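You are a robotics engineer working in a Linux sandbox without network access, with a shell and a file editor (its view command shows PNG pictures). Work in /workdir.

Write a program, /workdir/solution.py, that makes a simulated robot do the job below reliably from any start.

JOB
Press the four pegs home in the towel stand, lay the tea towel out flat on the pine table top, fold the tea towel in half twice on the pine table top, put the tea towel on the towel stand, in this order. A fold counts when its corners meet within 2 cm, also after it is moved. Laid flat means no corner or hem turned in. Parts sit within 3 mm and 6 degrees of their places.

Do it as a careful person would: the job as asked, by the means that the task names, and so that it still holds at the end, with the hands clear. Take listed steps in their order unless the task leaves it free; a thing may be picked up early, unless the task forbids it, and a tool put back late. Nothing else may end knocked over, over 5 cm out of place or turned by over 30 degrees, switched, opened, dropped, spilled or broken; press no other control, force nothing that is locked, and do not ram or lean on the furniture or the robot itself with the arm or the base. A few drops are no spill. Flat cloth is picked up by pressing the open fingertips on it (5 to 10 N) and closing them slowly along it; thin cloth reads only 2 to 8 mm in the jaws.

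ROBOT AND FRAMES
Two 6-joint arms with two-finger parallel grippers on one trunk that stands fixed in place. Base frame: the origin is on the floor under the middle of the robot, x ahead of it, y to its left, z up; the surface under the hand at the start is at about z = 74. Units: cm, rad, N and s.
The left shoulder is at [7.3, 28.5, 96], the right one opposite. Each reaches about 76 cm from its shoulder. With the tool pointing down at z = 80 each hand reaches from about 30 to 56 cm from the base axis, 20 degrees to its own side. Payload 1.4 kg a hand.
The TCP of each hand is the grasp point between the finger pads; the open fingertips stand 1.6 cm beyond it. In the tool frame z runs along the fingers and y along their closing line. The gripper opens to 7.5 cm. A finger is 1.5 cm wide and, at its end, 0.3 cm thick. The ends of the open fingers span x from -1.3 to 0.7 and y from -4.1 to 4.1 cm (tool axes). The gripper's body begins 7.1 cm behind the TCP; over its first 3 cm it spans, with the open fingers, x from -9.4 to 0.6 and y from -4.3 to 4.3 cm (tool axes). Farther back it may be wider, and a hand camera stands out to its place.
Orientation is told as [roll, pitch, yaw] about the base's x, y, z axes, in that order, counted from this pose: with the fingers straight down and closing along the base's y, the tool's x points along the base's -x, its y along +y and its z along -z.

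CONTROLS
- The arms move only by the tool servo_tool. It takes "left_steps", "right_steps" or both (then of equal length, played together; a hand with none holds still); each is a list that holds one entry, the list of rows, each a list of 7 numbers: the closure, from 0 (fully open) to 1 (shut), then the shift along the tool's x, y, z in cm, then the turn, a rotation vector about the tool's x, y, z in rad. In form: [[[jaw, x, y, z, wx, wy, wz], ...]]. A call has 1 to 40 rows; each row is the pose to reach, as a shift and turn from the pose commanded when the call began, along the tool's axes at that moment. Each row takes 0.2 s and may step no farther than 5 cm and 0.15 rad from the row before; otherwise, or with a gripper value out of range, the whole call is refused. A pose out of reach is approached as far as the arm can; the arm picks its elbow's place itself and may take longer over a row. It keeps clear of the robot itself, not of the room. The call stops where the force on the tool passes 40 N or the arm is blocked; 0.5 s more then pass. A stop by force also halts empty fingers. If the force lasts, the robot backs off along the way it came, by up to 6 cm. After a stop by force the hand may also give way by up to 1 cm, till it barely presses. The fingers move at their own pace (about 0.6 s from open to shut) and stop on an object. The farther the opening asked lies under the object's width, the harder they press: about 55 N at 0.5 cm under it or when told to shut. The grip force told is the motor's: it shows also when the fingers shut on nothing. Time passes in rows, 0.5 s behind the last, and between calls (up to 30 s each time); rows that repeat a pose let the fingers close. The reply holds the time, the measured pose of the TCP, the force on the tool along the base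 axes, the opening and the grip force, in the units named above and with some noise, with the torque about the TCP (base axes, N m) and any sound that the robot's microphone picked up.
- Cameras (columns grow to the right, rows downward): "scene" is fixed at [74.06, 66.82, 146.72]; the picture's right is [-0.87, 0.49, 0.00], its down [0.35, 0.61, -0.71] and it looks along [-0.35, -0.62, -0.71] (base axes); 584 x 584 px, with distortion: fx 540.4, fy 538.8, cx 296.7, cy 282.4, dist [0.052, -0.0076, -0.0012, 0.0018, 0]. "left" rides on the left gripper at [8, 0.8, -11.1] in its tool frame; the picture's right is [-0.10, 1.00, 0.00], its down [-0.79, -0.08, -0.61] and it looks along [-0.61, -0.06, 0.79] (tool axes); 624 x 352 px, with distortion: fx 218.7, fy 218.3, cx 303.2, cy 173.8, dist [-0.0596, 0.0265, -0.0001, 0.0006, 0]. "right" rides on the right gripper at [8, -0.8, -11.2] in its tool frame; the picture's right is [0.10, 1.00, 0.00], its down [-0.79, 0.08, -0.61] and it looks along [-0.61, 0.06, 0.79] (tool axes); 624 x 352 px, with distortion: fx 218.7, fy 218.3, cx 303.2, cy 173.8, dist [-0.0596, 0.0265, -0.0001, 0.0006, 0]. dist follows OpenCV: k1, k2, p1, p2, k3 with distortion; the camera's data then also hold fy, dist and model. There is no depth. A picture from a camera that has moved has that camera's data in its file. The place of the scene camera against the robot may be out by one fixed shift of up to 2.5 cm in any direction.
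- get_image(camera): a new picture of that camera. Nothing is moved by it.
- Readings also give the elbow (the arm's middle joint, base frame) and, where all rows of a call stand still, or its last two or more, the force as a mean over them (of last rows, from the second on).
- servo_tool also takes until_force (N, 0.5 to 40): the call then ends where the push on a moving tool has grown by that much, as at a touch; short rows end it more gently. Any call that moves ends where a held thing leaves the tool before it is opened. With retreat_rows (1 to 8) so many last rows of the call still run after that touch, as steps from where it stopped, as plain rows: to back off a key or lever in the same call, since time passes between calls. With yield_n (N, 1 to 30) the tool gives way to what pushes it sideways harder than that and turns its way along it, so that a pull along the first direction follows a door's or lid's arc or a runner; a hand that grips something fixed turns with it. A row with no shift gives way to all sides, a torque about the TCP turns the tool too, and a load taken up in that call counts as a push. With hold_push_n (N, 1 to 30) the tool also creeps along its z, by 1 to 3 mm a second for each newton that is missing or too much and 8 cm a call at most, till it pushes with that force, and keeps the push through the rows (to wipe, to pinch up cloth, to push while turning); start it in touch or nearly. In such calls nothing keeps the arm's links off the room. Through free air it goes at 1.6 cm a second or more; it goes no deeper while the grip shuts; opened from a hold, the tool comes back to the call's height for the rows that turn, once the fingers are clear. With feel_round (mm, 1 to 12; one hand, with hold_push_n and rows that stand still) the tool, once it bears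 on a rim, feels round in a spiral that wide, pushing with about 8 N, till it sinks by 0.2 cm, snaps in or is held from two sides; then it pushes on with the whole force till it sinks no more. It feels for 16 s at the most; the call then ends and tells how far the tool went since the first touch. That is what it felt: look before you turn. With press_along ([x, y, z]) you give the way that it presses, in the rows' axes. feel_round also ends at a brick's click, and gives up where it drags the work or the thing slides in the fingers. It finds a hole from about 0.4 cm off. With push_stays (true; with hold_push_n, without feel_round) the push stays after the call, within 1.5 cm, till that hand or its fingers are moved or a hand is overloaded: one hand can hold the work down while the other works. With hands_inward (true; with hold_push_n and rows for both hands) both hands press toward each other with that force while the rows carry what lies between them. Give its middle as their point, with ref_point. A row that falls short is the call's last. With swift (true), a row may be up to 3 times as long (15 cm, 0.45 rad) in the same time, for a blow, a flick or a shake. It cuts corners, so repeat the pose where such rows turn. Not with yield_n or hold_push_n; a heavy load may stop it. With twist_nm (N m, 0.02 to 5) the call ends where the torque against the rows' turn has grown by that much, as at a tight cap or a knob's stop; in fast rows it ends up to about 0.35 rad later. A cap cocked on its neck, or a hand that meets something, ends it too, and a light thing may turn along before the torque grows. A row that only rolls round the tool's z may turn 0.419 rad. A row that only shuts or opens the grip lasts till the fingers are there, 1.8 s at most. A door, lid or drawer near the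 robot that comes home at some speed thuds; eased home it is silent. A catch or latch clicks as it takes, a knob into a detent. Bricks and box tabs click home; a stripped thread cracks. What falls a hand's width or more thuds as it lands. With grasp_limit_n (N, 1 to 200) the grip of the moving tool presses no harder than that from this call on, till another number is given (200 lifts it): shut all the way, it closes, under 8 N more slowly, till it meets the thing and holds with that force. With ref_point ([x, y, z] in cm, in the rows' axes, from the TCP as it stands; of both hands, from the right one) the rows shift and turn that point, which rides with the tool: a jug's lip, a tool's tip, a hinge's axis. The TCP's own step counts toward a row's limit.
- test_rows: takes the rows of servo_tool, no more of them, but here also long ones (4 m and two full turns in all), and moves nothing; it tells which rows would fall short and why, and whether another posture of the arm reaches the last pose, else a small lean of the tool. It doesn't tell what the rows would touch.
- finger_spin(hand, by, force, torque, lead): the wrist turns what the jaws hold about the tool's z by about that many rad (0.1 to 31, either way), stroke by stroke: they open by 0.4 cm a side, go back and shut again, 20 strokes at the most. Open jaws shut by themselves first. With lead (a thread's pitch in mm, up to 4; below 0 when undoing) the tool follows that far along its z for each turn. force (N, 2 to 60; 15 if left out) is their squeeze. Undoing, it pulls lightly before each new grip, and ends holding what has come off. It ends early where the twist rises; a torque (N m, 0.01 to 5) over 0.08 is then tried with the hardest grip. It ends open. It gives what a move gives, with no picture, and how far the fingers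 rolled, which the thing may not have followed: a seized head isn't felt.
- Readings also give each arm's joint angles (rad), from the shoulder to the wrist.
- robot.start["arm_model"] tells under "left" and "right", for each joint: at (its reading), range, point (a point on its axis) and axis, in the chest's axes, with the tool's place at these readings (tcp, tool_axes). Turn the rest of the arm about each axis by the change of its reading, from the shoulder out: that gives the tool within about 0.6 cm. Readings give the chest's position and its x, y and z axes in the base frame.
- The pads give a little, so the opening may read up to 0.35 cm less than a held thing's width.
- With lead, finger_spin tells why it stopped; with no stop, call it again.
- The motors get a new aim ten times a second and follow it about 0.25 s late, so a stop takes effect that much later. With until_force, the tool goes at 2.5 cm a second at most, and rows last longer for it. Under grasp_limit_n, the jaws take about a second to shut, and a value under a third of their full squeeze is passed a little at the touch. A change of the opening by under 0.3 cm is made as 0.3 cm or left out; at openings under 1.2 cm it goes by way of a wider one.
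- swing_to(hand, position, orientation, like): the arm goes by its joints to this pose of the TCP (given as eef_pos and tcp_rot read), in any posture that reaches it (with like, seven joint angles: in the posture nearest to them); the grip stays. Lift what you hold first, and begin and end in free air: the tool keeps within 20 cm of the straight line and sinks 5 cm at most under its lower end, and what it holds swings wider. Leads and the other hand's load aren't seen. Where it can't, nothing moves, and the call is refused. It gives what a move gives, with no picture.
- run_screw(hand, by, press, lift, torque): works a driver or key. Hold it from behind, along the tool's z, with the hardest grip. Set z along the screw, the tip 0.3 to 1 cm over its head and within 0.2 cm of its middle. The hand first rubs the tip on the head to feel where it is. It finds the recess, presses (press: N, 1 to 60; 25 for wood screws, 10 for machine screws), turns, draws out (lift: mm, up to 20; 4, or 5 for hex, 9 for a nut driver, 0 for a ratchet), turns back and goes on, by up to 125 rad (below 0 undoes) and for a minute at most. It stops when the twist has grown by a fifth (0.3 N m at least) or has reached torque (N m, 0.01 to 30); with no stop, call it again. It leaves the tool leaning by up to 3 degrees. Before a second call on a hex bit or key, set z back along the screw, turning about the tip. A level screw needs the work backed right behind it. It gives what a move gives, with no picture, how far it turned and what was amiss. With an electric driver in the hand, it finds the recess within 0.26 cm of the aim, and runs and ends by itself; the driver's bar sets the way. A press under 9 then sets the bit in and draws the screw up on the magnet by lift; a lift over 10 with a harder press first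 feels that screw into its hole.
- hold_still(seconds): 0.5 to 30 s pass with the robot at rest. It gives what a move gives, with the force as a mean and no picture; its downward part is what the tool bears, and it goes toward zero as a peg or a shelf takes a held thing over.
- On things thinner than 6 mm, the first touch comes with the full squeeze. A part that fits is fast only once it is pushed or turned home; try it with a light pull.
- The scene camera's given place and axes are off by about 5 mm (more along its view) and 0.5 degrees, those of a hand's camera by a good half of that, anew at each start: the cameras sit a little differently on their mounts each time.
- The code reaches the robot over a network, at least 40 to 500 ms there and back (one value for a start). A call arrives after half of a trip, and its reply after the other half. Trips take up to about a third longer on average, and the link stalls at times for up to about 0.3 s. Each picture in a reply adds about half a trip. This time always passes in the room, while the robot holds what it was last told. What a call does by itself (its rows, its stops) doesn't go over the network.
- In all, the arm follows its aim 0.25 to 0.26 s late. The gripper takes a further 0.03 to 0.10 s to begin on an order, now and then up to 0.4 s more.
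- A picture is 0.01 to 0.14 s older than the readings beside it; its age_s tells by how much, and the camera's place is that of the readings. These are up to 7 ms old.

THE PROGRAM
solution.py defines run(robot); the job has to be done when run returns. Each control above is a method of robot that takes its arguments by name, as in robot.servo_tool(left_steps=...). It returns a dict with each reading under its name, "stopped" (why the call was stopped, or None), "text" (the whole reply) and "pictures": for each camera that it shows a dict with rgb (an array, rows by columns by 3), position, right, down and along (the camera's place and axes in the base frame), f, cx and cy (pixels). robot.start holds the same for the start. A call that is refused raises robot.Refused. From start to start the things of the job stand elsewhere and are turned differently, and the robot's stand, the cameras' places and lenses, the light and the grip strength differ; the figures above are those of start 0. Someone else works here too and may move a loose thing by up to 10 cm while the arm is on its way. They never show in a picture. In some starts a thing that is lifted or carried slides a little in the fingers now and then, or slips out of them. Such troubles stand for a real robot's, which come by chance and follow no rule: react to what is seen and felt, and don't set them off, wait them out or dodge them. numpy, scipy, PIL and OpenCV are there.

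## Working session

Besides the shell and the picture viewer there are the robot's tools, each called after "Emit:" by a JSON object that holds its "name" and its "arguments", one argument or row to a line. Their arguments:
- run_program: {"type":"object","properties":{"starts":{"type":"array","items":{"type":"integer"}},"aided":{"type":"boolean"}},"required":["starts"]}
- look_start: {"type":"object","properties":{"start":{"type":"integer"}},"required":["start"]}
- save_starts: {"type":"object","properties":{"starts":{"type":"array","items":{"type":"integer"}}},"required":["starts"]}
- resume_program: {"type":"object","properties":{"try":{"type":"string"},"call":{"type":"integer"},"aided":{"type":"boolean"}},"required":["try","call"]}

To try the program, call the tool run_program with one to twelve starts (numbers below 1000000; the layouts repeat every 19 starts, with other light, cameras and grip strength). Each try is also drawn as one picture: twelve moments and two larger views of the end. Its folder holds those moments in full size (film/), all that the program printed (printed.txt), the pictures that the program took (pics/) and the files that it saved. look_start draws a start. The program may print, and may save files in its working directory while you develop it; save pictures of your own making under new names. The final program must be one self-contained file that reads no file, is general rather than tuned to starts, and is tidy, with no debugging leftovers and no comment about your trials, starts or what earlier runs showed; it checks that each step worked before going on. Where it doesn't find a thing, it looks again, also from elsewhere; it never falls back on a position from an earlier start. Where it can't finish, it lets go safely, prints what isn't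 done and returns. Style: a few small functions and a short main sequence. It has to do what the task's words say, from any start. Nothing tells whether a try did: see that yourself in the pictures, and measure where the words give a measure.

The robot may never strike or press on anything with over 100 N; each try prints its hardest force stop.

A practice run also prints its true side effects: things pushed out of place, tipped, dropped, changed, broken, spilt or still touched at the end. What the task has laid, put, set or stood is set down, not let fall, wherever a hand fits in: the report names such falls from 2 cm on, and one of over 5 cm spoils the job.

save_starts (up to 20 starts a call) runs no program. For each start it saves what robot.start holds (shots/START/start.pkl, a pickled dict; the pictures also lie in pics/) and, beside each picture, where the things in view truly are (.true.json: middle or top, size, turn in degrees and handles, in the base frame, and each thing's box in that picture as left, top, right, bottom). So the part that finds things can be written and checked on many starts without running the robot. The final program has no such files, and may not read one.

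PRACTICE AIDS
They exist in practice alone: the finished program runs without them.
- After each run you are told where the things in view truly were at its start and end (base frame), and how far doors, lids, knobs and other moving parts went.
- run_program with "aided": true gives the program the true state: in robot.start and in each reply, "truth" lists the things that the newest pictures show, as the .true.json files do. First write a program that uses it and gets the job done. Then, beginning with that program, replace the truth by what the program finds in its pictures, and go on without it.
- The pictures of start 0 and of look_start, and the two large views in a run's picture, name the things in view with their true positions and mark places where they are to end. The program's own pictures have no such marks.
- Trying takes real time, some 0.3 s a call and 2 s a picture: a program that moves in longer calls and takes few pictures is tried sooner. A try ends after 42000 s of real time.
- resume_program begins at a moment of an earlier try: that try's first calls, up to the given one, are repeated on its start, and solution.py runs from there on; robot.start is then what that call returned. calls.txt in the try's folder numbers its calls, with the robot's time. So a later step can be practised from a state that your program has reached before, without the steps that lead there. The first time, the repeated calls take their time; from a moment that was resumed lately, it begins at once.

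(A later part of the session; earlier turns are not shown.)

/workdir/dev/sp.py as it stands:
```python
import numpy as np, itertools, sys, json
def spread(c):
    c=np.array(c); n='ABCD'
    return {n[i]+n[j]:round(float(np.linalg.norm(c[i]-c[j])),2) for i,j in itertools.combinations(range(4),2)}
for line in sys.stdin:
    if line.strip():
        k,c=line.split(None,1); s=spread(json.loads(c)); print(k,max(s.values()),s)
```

Emit:
{"name": "run_program", "arguments": {
  "starts": [323,324,325,326,327,328,329,330,331,332,333,334],
  "aided": false
}}

```text
start 323: the program ran to its end; ended at 1282 s after 806 calls; force stops 0; side effects: none; picture: runs/149_start323/film.png
truly, at the start (base frame, cm): towel stand middle [47.8, 27.0, 74.8], turned -93.0 degrees; pine peg middle [35.9, -19.9, 77.4], turned -88.0 degrees; pine peg middle [36.2, -25.0, 77.4], turned -88.0 degrees; pine peg middle [36.4, -30.2, 77.4], turned -88.0 degrees; pine peg middle [36.6, -35.4, 77.4], turned -88.0 degrees; tea towel middle [58.4, -30.1, 75.2], its own corners [[44.1, -16.2, 74.1], [46.0, -40.5, 74.1], [71.2, -42.8, 74.1], [70.9, -19.5, 74.1]], 48% lying open; pine table top top [69.5, 40.0, 74.0], turned -90.0 degrees; towel stand top [47.8, 27.0, 75.7], turned -93.0 degrees; peg tray middle [36.3, -27.6, 74.6], turned -88.0 degrees
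truly, at the end (base frame, cm): towel stand middle [47.8, 27.0, 74.8], turned -94.0 degrees; pine peg middle [59.2, 14.1, 77.5], turned -36.0 degrees; pine peg middle [60.7, 38.4, 77.5], turned -7.0 degrees; pine peg middle [36.3, 40.0, 77.5], turned 14.0 degrees; pine peg middle [34.7, 15.8, 77.5], turned -20.0 degrees; tea towel middle [39.5, -3.1, 74.6], its own corners [[28.7, -8.6, 74.3], [30.6, -10.6, 74.1], [30.1, -10.3, 74.3], [28.5, -9.1, 74.1]], 27% lying open; pine table top top [69.5, 40.0, 74.0], turned -90.0 degrees; towel stand top [47.8, 27.0, 75.7], turned -94.0 degrees; peg tray middle [36.3, -27.7, 74.6], turned -88.0 degrees
Stopped because the towel's layers could not all be gripped. Not done: put it on the stand.

start 324: the program ran to its end; ended at 860 s after 547 calls; force stops 0; side effects: none; picture: runs/149_start324/film.png
truly, at the start (base frame, cm): towel stand middle [51.6, 34.0, 74.8], turned -111.0 degrees; pine peg middle [37.6, -23.8, 77.4], turned -94.0 degrees; pine peg middle [37.2, -29.0, 77.4], turned -94.0 degrees; pine peg middle [36.9, -34.2, 77.4], turned -94.0 degrees; pine peg middle [36.5, -39.4, 77.4], turned -94.0 degrees; tea towel middle [58.4, -30.1, 75.2], its own corners [[44.1, -16.2, 74.1], [46.0, -40.5, 74.1], [71.2, -42.8, 74.1], [70.9, -19.5, 74.1]], 48% lying open; pine table top top [69.5, 40.0, 74.0], turned -90.0 degrees; towel stand top [51.6, 34.0, 75.7], turned -111.0 degrees; peg tray middle [37.1, -31.6, 74.6], turned -94.0 degrees
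truly, at the end (base frame, cm): towel stand middle [51.2, 34.0, 74.8], turned -112.0 degrees; pine peg middle [44.4, 49.9, 77.5], turned 6.0 degrees; pine peg middle [67.1, 40.8, 77.5], turned -5.0 degrees; pine peg middle [35.3, 27.2, 77.5], turned -10.0 degrees; pine peg middle [58.0, 18.1, 77.5], turned -3.0 degrees; tea towel middle [51.7, 33.2, 76.2], its own corners [[39.3, 30.3, 76.2], [40.2, 30.4, 75.8], [39.8, 30.8, 75.9], [39.6, 31.2, 76.0]], 27% lying open; pine table top top [69.5, 40.0, 74.0], turned -90.0 degrees; towel stand top [51.2, 34.0, 75.7], turned -112.0 degrees; peg tray middle [37.1, -31.6, 74.6], turned -94.0 degrees

start 325: the program ran to its end; ended at 877 s after 559 calls; force stops 0; side effects: none; picture: runs/149_start325/film.png
truly, at the start (base frame, cm): towel stand middle [49.7, 41.4, 74.8], turned -82.0 degrees; pine peg middle [37.3, -19.6, 77.4], turned -95.0 degrees; pine peg middle [36.9, -24.8, 77.4], turned -95.0 degrees; pine peg middle [36.5, -30.0, 77.4], turned -95.0 degrees; pine peg middle [36.0, -35.2, 77.4], turned -95.0 degrees; tea towel middle [58.4, -30.1, 75.2], its own corners [[44.1, -16.2, 74.1], [46.0, -40.5, 74.1], [71.2, -42.8, 74.1], [70.9, -19.5, 74.1]], 48% lying open; pine table top top [69.5, 40.0, 74.0], turned -90.0 degrees; towel stand top [49.7, 41.4, 75.7], turned -82.0 degrees; peg tray middle [36.7, -27.4, 74.6], turned -95.0 degrees
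truly, at the end (base frame, cm): towel stand middle [49.6, 41.4, 74.8], turned -82.0 degrees; pine peg middle [63.4, 31.0, 77.6], turned -28.0 degrees; pine peg middle [35.9, 51.8, 77.5], turned 18.0 degrees; pine peg middle [60.1, 55.2, 77.5], turned 11.0 degrees; pine peg middle [39.1, 27.7, 77.5], turned -3.0 degrees; tea towel middle [50.3, 41.2, 76.1], its own corners [[39.6, 35.4, 76.3], [39.3, 36.0, 75.8], [39.2, 36.2, 75.9], [39.3, 35.9, 76.1]], 27% lying open; pine table top top [69.5, 40.0, 74.0], turned -90.0 degrees; towel stand top [49.6, 41.4, 75.7], turned -82.0 degrees; peg tray middle [36.7, -27.4, 74.6], turned -94.0 degrees

start 326: the program ran to its end; ended at 995 s after 554 calls; force stops 0; side effects: none; picture: runs/149_start326/film.png
truly, at the start (base frame, cm): towel stand middle [51.1, 34.1, 74.8], turned -65.0 degrees; pine peg middle [35.9, -23.4, 77.4], turned -89.0 degrees; pine peg middle [36.0, -28.6, 77.4], turned -89.0 degrees; pine peg middle [36.1, -33.8, 77.4], turned -89.0 degrees; pine peg middle [36.2, -39.0, 77.4], turned -89.0 degrees; tea towel middle [58.4, -30.1, 75.2], its own corners [[44.1, -16.2, 74.1], [46.0, -40.5, 74.1], [71.2, -42.8, 74.1], [70.9, -19.5, 74.1]], 48% lying open; pine table top top [69.5, 40.0, 74.0], turned -90.0 degrees; towel stand top [51.1, 34.1, 75.7], turned -65.0 degrees; peg tray middle [36.0, -31.2, 74.6], turned -89.0 degrees
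truly, at the end (base frame, cm): towel stand middle [51.1, 34.1, 74.8], turned -65.0 degrees; pine peg middle [34.9, 40.0, 77.5], turned 1.0 degrees; pine peg middle [57.0, 50.3, 77.5], turned 11.0 degrees; pine peg middle [67.3, 28.2, 77.5], turned 0.0 degrees; pine peg middle [45.1, 17.9, 77.6], turned -5.0 degrees; tea towel middle [53.4, 33.9, 76.2], its own corners [[43.2, 26.6, 76.3], [44.4, 25.9, 75.8], [43.9, 26.1, 76.0], [42.7, 27.5, 76.1]], 27% lying open; pine table top top [69.5, 40.0, 74.0], turned -90.0 degrees; towel stand top [51.1, 34.1, 75.7], turned -65.0 degrees; peg tray middle [36.0, -31.2, 74.6], turned -89.0 degrees

start 327: the program ran to its end; ended at 860 s after 546 calls; force stops 0; side effects: none; picture: runs/149_start327/film.png
truly, at the start (base frame, cm): towel stand middle [52.1, 24.2, 74.8], turned -116.0 degrees; pine peg middle [36.4, -20.9, 77.4], turned -86.0 degrees; pine peg middle [36.8, -26.1, 77.4], turned -86.0 degrees; pine peg middle [37.2, -31.3, 77.4], turned -86.0 degrees; pine peg middle [37.5, -36.5, 77.4], turned -86.0 degrees; tea towel middle [58.4, -30.1, 75.2], its own corners [[44.1, -16.2, 74.1], [46.0, -40.5, 74.1], [71.2, -42.8, 74.1], [70.9, -19.5, 74.1]], 48% lying open; pine table top top [69.5, 40.0, 74.0], turned -90.0 degrees; towel stand top [52.1, 24.2, 75.7], turned -116.0 degrees; peg tray middle [37.0, -28.7, 74.6], turned -86.0 degrees
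truly, at the end (base frame, cm): towel stand middle [52.1, 24.2, 74.8], turned -116.0 degrees; pine peg middle [68.4, 29.8, 77.5], turned -18.0 degrees; pine peg middle [46.4, 40.5, 77.5], turned 3.0 degrees; pine peg middle [35.7, 18.6, 77.5], turned -22.0 degrees; pine peg middle [57.7, 7.8, 77.5], turned -14.0 degrees; tea towel middle [52.3, 23.6, 76.3], its own corners [[39.9, 24.5, 76.2], [40.1, 23.6, 75.8], [40.0, 24.2, 75.9], [40.2, 25.0, 76.1]], 27% lying open; pine table top top [69.5, 40.0, 74.0], turned -90.0 degrees; towel stand top [52.1, 24.2, 75.7], turned -116.0 degrees; peg tray middle [37.0, -28.7, 74.6], turned -86.0 degrees

start 328: the program ran to its end; ended at 883 s after 600 calls; force stops 0; side effects: none; picture: runs/149_start328/film.png
truly, at the start (base frame, cm): towel stand middle [49.5, 34.2, 74.8], turned -69.0 degrees; pine peg middle [38.3, -23.5, 77.4], turned -93.0 degrees; pine peg middle [38.0, -28.7, 77.4], turned -93.0 degrees; pine peg middle [37.7, -33.9, 77.4], turned -93.0 degrees; pine peg middle [37.4, -39.1, 77.4], turned -93.0 degrees; tea towel middle [58.4, -30.1, 75.2], its own corners [[44.1, -16.2, 74.1], [46.0, -40.5, 74.1], [71.2, -42.8, 74.1], [70.9, -19.5, 74.1]], 48% lying open; pine table top top [69.5, 40.0, 74.0], turned -90.0 degrees; towel stand top [49.5, 34.2, 75.7], turned -69.0 degrees; peg tray middle [37.8, -31.3, 74.6], turned -93.0 degrees
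truly, at the end (base frame, cm): towel stand middle [49.4, 34.2, 74.8], turned -69.0 degrees; pine peg middle [56.5, 49.9, 77.5], turned 2.0 degrees; pine peg middle [33.7, 41.3, 77.5], turned 9.0 degrees; pine peg middle [65.1, 27.1, 77.5], turned -5.0 degrees; pine peg middle [42.2, 18.5, 77.5], turned -9.0 degrees; tea towel middle [50.7, 34.2, 76.4], its own corners [[40.5, 27.8, 76.3], [41.1, 28.3, 75.8], [40.5, 27.1, 75.8], [40.1, 27.7, 76.1]], 27% lying open; pine table top top [69.5, 40.0, 74.0], turned -90.0 degrees; towel stand top [49.4, 34.2, 75.7], turned -69.0 degrees; peg tray middle [37.8, -31.3, 74.6], turned -93.0 degrees

start 329: the program ran to its end; ended at 1761 s after 1006 calls; force stops 0; side effects: none; picture: runs/149_start329/film.png
truly, at the start (base frame, cm): towel stand middle [50.0, 33.9, 74.8], turned -97.0 degrees; pine peg middle [35.8, -19.5, 77.4], turned -89.0 degrees; pine peg middle [35.9, -24.7, 77.4], turned -89.0 degrees; pine peg middle [36.0, -29.9, 77.4], turned -89.0 degrees; pine peg middle [36.0, -35.1, 77.4], turned -89.0 degrees; tea towel middle [58.4, -30.1, 75.2], its own corners [[44.1, -16.2, 74.1], [46.0, -40.5, 74.1], [71.2, -42.8, 74.1], [70.9, -19.5, 74.1]], 48% lying open; pine table top top [69.5, 40.0, 74.0], turned -90.0 degrees; towel stand top [50.0, 33.9, 75.7], turned -97.0 degrees; peg tray middle [35.9, -27.3, 74.6], turned -89.0 degrees
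truly, at the end (base frame, cm): towel stand middle [50.0, 33.9, 74.8], turned -96.0 degrees; pine peg middle [63.5, 44.6, 77.5], turned -5.0 degrees; pine peg middle [39.2, 47.4, 77.5], turned 13.0 degrees; pine peg middle [36.5, 23.1, 77.5], turned -8.0 degrees; tea towel middle [54.3, 27.8, 77.5], its own corners [[55.4, 31.2, 75.8], [52.6, 25.5, 75.8], [39.1, 31.0, 75.8], [38.9, 30.0, 76.8]], 23% lying open; pine table top top [69.5, 40.0, 74.0], turned -90.0 degrees; towel stand top [50.0, 33.9, 75.7], turned -96.0 degrees; peg tray middle [35.9, -27.3, 74.6], turned -89.0 degrees
Beginning the fold again: the towel's lower half does not come to lie straight.
Beginning the fold again: the towel's lower half does not come to lie straight.
Stopped because the towel does not lie in the middle of the stand. Not done: put it on the stand.

start 330: the program ran to its end; ended at 965 s after 546 calls; force stops 0; side effects: none; picture: runs/149_start330/film.png
truly, at the start (base frame, cm): towel stand middle [48.9, 41.0, 74.8], turned -74.0 degrees; pine peg middle [37.4, -23.5, 77.4], turned -94.0 degrees; pine peg middle [37.1, -28.7, 77.4], turned -94.0 degrees; pine peg middle [36.8, -33.9, 77.4], turned -94.0 degrees; pine peg middle [36.5, -39.1, 77.4], turned -94.0 degrees; tea towel middle [58.4, -30.1, 75.2], its own corners [[44.1, -16.2, 74.1], [46.0, -40.5, 74.1], [71.2, -42.8, 74.1], [70.9, -19.5, 74.1]], 48% lying open; pine table top top [69.5, 40.0, 74.0], turned -90.0 degrees; towel stand top [48.9, 41.0, 75.7], turned -74.0 degrees; peg tray middle [37.0, -31.3, 74.6], turned -94.0 degrees
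truly, at the end (base frame, cm): towel stand middle [48.9, 41.0, 74.8], turned -74.0 degrees; pine peg middle [57.2, 56.1, 77.5], turned 10.0 degrees; pine peg middle [33.8, 49.4, 77.5], turned 21.0 degrees; pine peg middle [64.0, 32.7, 77.5], turned -1.0 degrees; pine peg middle [40.5, 25.9, 77.5], turned 2.0 degrees; tea towel middle [50.1, 41.3, 76.2], its own corners [[40.0, 34.7, 76.3], [39.6, 35.3, 75.8], [39.1, 34.7, 76.0], [39.4, 35.4, 76.1]], 28% lying open; pine table top top [69.5, 40.0, 74.0], turned -90.0 degrees; towel stand top [48.9, 41.0, 75.7], turned -74.0 degrees; peg tray middle [37.0, -31.3, 74.6], turned -94.0 degrees

start 331: the program ran to its end; ended at 833 s after 561 calls; force stops 0; side effects: none; picture: runs/149_start331/film.png
truly, at the start (base frame, cm): towel stand middle [50.2, 30.3, 74.8], turned -72.0 degrees; pine peg middle [37.4, -20.1, 77.4], turned -91.0 degrees; pine peg middle [37.3, -25.3, 77.4], turned -91.0 degrees; pine peg middle [37.3, -30.5, 77.4], turned -91.0 degrees; pine peg middle [37.2, -35.7, 77.4], turned -91.0 degrees; tea towel middle [58.4, -30.1, 75.2], its own corners [[44.1, -16.2, 74.1], [46.0, -40.5, 74.1], [71.2, -42.8, 74.1], [70.9, -19.5, 74.1]], 48% lying open; pine table top top [69.5, 40.0, 74.0], turned -90.0 degrees; towel stand top [50.2, 30.3, 75.7], turned -72.0 degrees; peg tray middle [37.3, -27.9, 74.6], turned -91.0 degrees
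truly, at the end (base frame, cm): towel stand middle [50.2, 30.2, 74.8], turned -72.0 degrees; pine peg middle [65.5, 22.3, 77.5], turned -27.0 degrees; pine peg middle [58.1, 45.6, 77.5], turned 2.0 degrees; pine peg middle [34.8, 38.1, 77.5], turned 11.0 degrees; pine peg middle [42.4, 14.7, 77.6], turned -10.0 degrees; tea towel middle [50.8, 31.3, 76.6], its own corners [[40.7, 24.3, 76.2], [41.5, 25.3, 75.8], [40.4, 24.2, 75.8], [40.4, 24.0, 76.0]], 27% lying open; pine table top top [69.5, 40.0, 74.0], turned -90.0 degrees; towel stand top [50.2, 30.2, 75.7], turned -72.0 degrees; peg tray middle [37.3, -27.9, 74.6], turned -91.0 degrees

start 332: the program ran to its end; ended at 841 s after 577 calls; force stops 1, the hardest at 40 N; side effects: none; picture: runs/149_start332/film.png
truly, at the start (base frame, cm): towel stand middle [50.0, 35.6, 74.8], turned -95.0 degrees; pine peg middle [37.8, -24.1, 77.4], turned -89.0 degrees; pine peg middle [37.9, -29.3, 77.4], turned -89.0 degrees; pine peg middle [38.0, -34.5, 77.4], turned -89.0 degrees; pine peg middle [38.1, -39.7, 77.4], turned -89.0 degrees; tea towel middle [58.4, -30.1, 75.2], its own corners [[44.1, -16.2, 74.1], [46.0, -40.5, 74.1], [71.2, -42.8, 74.1], [70.9, -19.5, 74.1]], 48% lying open; pine table top top [69.5, 40.0, 74.0], turned -90.0 degrees; towel stand top [50.0, 35.6, 75.7], turned -95.0 degrees; peg tray middle [37.9, -31.9, 74.6], turned -89.0 degrees
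truly, at the end (base frame, cm): towel stand middle [49.9, 35.5, 74.8], turned -96.0 degrees; pine peg middle [39.0, 48.9, 77.5], turned 13.0 degrees; pine peg middle [63.3, 46.5, 77.5], turned 8.0 degrees; pine peg middle [60.9, 22.2, 77.5], turned -5.0 degrees; pine peg middle [36.6, 24.6, 77.5], turned 2.0 degrees; tea towel middle [50.3, 36.1, 76.5], its own corners [[38.5, 32.4, 76.4], [38.6, 32.5, 75.8], [38.7, 32.9, 76.0], [39.1, 32.9, 76.2]], 26% lying open; pine table top top [69.5, 40.0, 74.0], turned -90.0 degrees; towel stand top [49.9, 35.5, 75.7], turned -96.0 degrees; peg tray middle [37.9, -31.9, 74.6], turned -89.0 degrees

start 333: the program ran to its end; ended at 843 s after 564 calls; force stops 0; side effects: none; picture: runs/149_start333/film.png
truly, at the start (base frame, cm): towel stand middle [51.4, 29.5, 74.8], turned -75.0 degrees; pine peg middle [36.8, -19.6, 77.4], turned -87.0 degrees; pine peg middle [37.1, -24.8, 77.4], turned -87.0 degrees; pine peg middle [37.3, -30.0, 77.4], turned -87.0 degrees; pine peg middle [37.6, -35.2, 77.4], turned -87.0 degrees; tea towel middle [58.4, -30.1, 75.2], its own corners [[44.1, -16.2, 74.1], [46.0, -40.5, 74.1], [71.2, -42.8, 74.1], [70.9, -19.5, 74.1]], 48% lying open; pine table top top [69.5, 40.0, 74.0], turned -90.0 degrees; towel stand top [51.4, 29.5, 75.7], turned -75.0 degrees; peg tray middle [37.2, -27.4, 74.6], turned -87.0 degrees
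truly, at the end (base frame, cm): towel stand middle [51.2, 29.4, 74.8], turned -75.0 degrees; pine peg middle [66.2, 20.7, 77.5], turned -24.0 degrees; pine peg middle [59.9, 44.3, 77.5], turned 1.0 degrees; pine peg middle [36.3, 38.0, 77.5], turned 5.0 degrees; pine peg middle [42.7, 14.3, 77.6], turned -10.0 degrees; tea towel middle [51.5, 29.8, 76.2], its own corners [[40.4, 24.3, 76.2], [41.2, 23.5, 75.8], [40.6, 24.3, 76.0], [40.4, 24.7, 76.1]], 27% lying open; pine table top top [69.5, 40.0, 74.0], turned -90.0 degrees; towel stand top [51.2, 29.4, 75.7], turned -75.0 degrees; peg tray middle [37.2, -27.4, 74.6], turned -87.0 degrees

start 334: the program ran to its end; ended at 1020 s after 533 calls; force stops 0; side effects: none; picture: runs/149_start334/film.png
truly, at the start (base frame, cm): towel stand middle [51.5, 37.4, 74.8], turned -100.0 degrees; pine peg middle [36.8, -21.0, 77.4], turned -94.0 degrees; pine peg middle [36.4, -26.2, 77.4], turned -94.0 degrees; pine peg middle [36.1, -31.4, 77.4], turned -94.0 degrees; pine peg middle [35.8, -36.5, 77.4], turned -94.0 degrees; tea towel middle [58.4, -30.1, 75.2], its own corners [[44.1, -16.2, 74.1], [46.0, -40.5, 74.1], [71.2, -42.8, 74.1], [70.9, -19.5, 74.1]], 48% lying open; pine table top top [69.5, 40.0, 74.0], turned -90.0 degrees; towel stand top [51.5, 37.4, 75.7], turned -100.0 degrees; peg tray middle [36.3, -28.8, 74.6], turned -94.0 degrees
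truly, at the end (base frame, cm): towel stand middle [51.5, 37.4, 74.8], turned -100.0 degrees; pine peg middle [61.3, 23.2, 77.5], turned -32.0 degrees; pine peg middle [65.7, 47.2, 77.5], turned -7.0 degrees; pine peg middle [41.7, 51.6, 77.5], turned 20.0 degrees; pine peg middle [37.2, 27.6, 77.5], turned 2.0 degrees; tea towel middle [51.9, 36.6, 76.4], its own corners [[40.1, 33.1, 76.2], [40.6, 33.9, 75.8], [40.6, 34.3, 75.9], [40.2, 34.0, 76.1]], 26% lying open; pine table top top [69.5, 40.0, 74.0], turned -90.0 degrees; towel stand top [51.5, 37.4, 75.7], turned -100.0 degrees; peg tray middle [36.3, -28.8, 74.6], turned -94.0 degrees
```

```bash
cd /workdir; python3 dev/sp.py <<E
323 [[28.7, -8.6, 74.3], [30.6, -10.6, 74.1], [30.1, -10.3, 74.3], [28.5, -9.1, 74.1]]
324 [[39.3, 30.3, 76.2], [40.2, 30.4, 75.8], [39.8, 30.8, 75.9], [39.6, 31.2, 76.0]]
325 [[39.6, 35.4, 76.3], [39.3, 36.0, 75.8], [39.2, 36.2, 75.9], [39.3, 35.9, 76.1]]
326 [[43.2, 26.6, 76.3], [44.4, 25.9, 75.8], [43.9, 26.1, 76.0], [42.7, 27.5, 76.1]]
327 [[39.9, 24.5, 76.2], [40.1, 23.6, 75.8], [40.0, 24.2, 75.9], [40.2, 25.0, 76.1]]
328 [[40.5, 27.8, 76.3], [41.1, 28.3, 75.8], [40.5, 27.1, 75.8], [40.1, 27.7, 76.1]]
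330 [[40.0, 34.7, 76.3], [39.6, 35.3, 75.8], [39.1, 34.7, 76.0], [39.4, 35.4, 76.1]]
331 [[40.7, 24.3, 76.2], [41.5, 25.3, 75.8], [40.4, 24.2, 75.8], [40.4, 24.0, 76.0]]
332 [[38.5, 32.4, 76.4], [38.6, 32.5, 75.8], [38.7, 32.9, 76.0], [39.1, 32.9, 76.2]]
333 [[40.4, 24.3, 76.2], [41.2, 23.5, 75.8], [40.6, 24.3, 76.0], [40.4, 24.7, 76.1]]
334 [[40.1, 33.1, 76.2], [40.6, 33.9, 75.8], [40.6, 34.3, 75.9], [40.2, 34.0, 76.1]]
E
wc -l src/*
```

```text
323 2.77 {'AB': 2.77, 'AC': 2.2, 'AD': 0.57, 'BC': 0.62, 'BD': 2.58, 'CD': 2.01}
324 1.02 {'AB': 0.99, 'AC': 0.77, 'AD': 0.97, 'BC': 0.57, 'BD': 1.02, 'CD': 0.46}
325 0.98 {'AB': 0.84, 'AC': 0.98, 'AD': 0.62, 'BC': 0.24, 'BD': 0.32, 'CD': 0.37}
326 2.35 {'AB': 1.48, 'AC': 0.91, 'AD': 1.05, 'BC': 0.57, 'BD': 2.35, 'CD': 1.85}
327 1.44 {'AB': 1.0, 'AC': 0.44, 'AD': 0.59, 'BC': 0.62, 'BD': 1.44, 'CD': 0.85}
328 1.34 {'AB': 0.93, 'AC': 0.86, 'AD': 0.46, 'BC': 1.34, 'BD': 1.2, 'CD': 0.78}
330 0.95 {'AB': 0.88, 'AC': 0.95, 'AD': 0.94, 'BC': 0.81, 'BD': 0.37, 'CD': 0.77}
331 1.71 {'AB': 1.34, 'AC': 0.51, 'AD': 0.47, 'BC': 1.56, 'BD': 1.71, 'CD': 0.28}
332 0.81 {'AB': 0.62, 'AC': 0.67, 'AD': 0.81, 'BC': 0.46, 'BD': 0.75, 'CD': 0.45}
333 1.47 {'AB': 1.2, 'AC': 0.28, 'AD': 0.41, 'BC': 1.02, 'BD': 1.47, 'CD': 0.46}
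334 1.33 {'AB': 1.02, 'AC': 1.33, 'AD': 0.91, 'BC': 0.41, 'BD': 0.51, 'CD': 0.54}
   93 src/p1_base.py
  102 src/p2_view.py
  159 src/p3_find.py
   95 src/p4_cloth.py
  214 src/p5_arm.py
   91 src/p6_cell.py
  237 src/p7_pegs.py
  536 src/p8_towel.py
   51 src/p9_main.py
 1578 total
```

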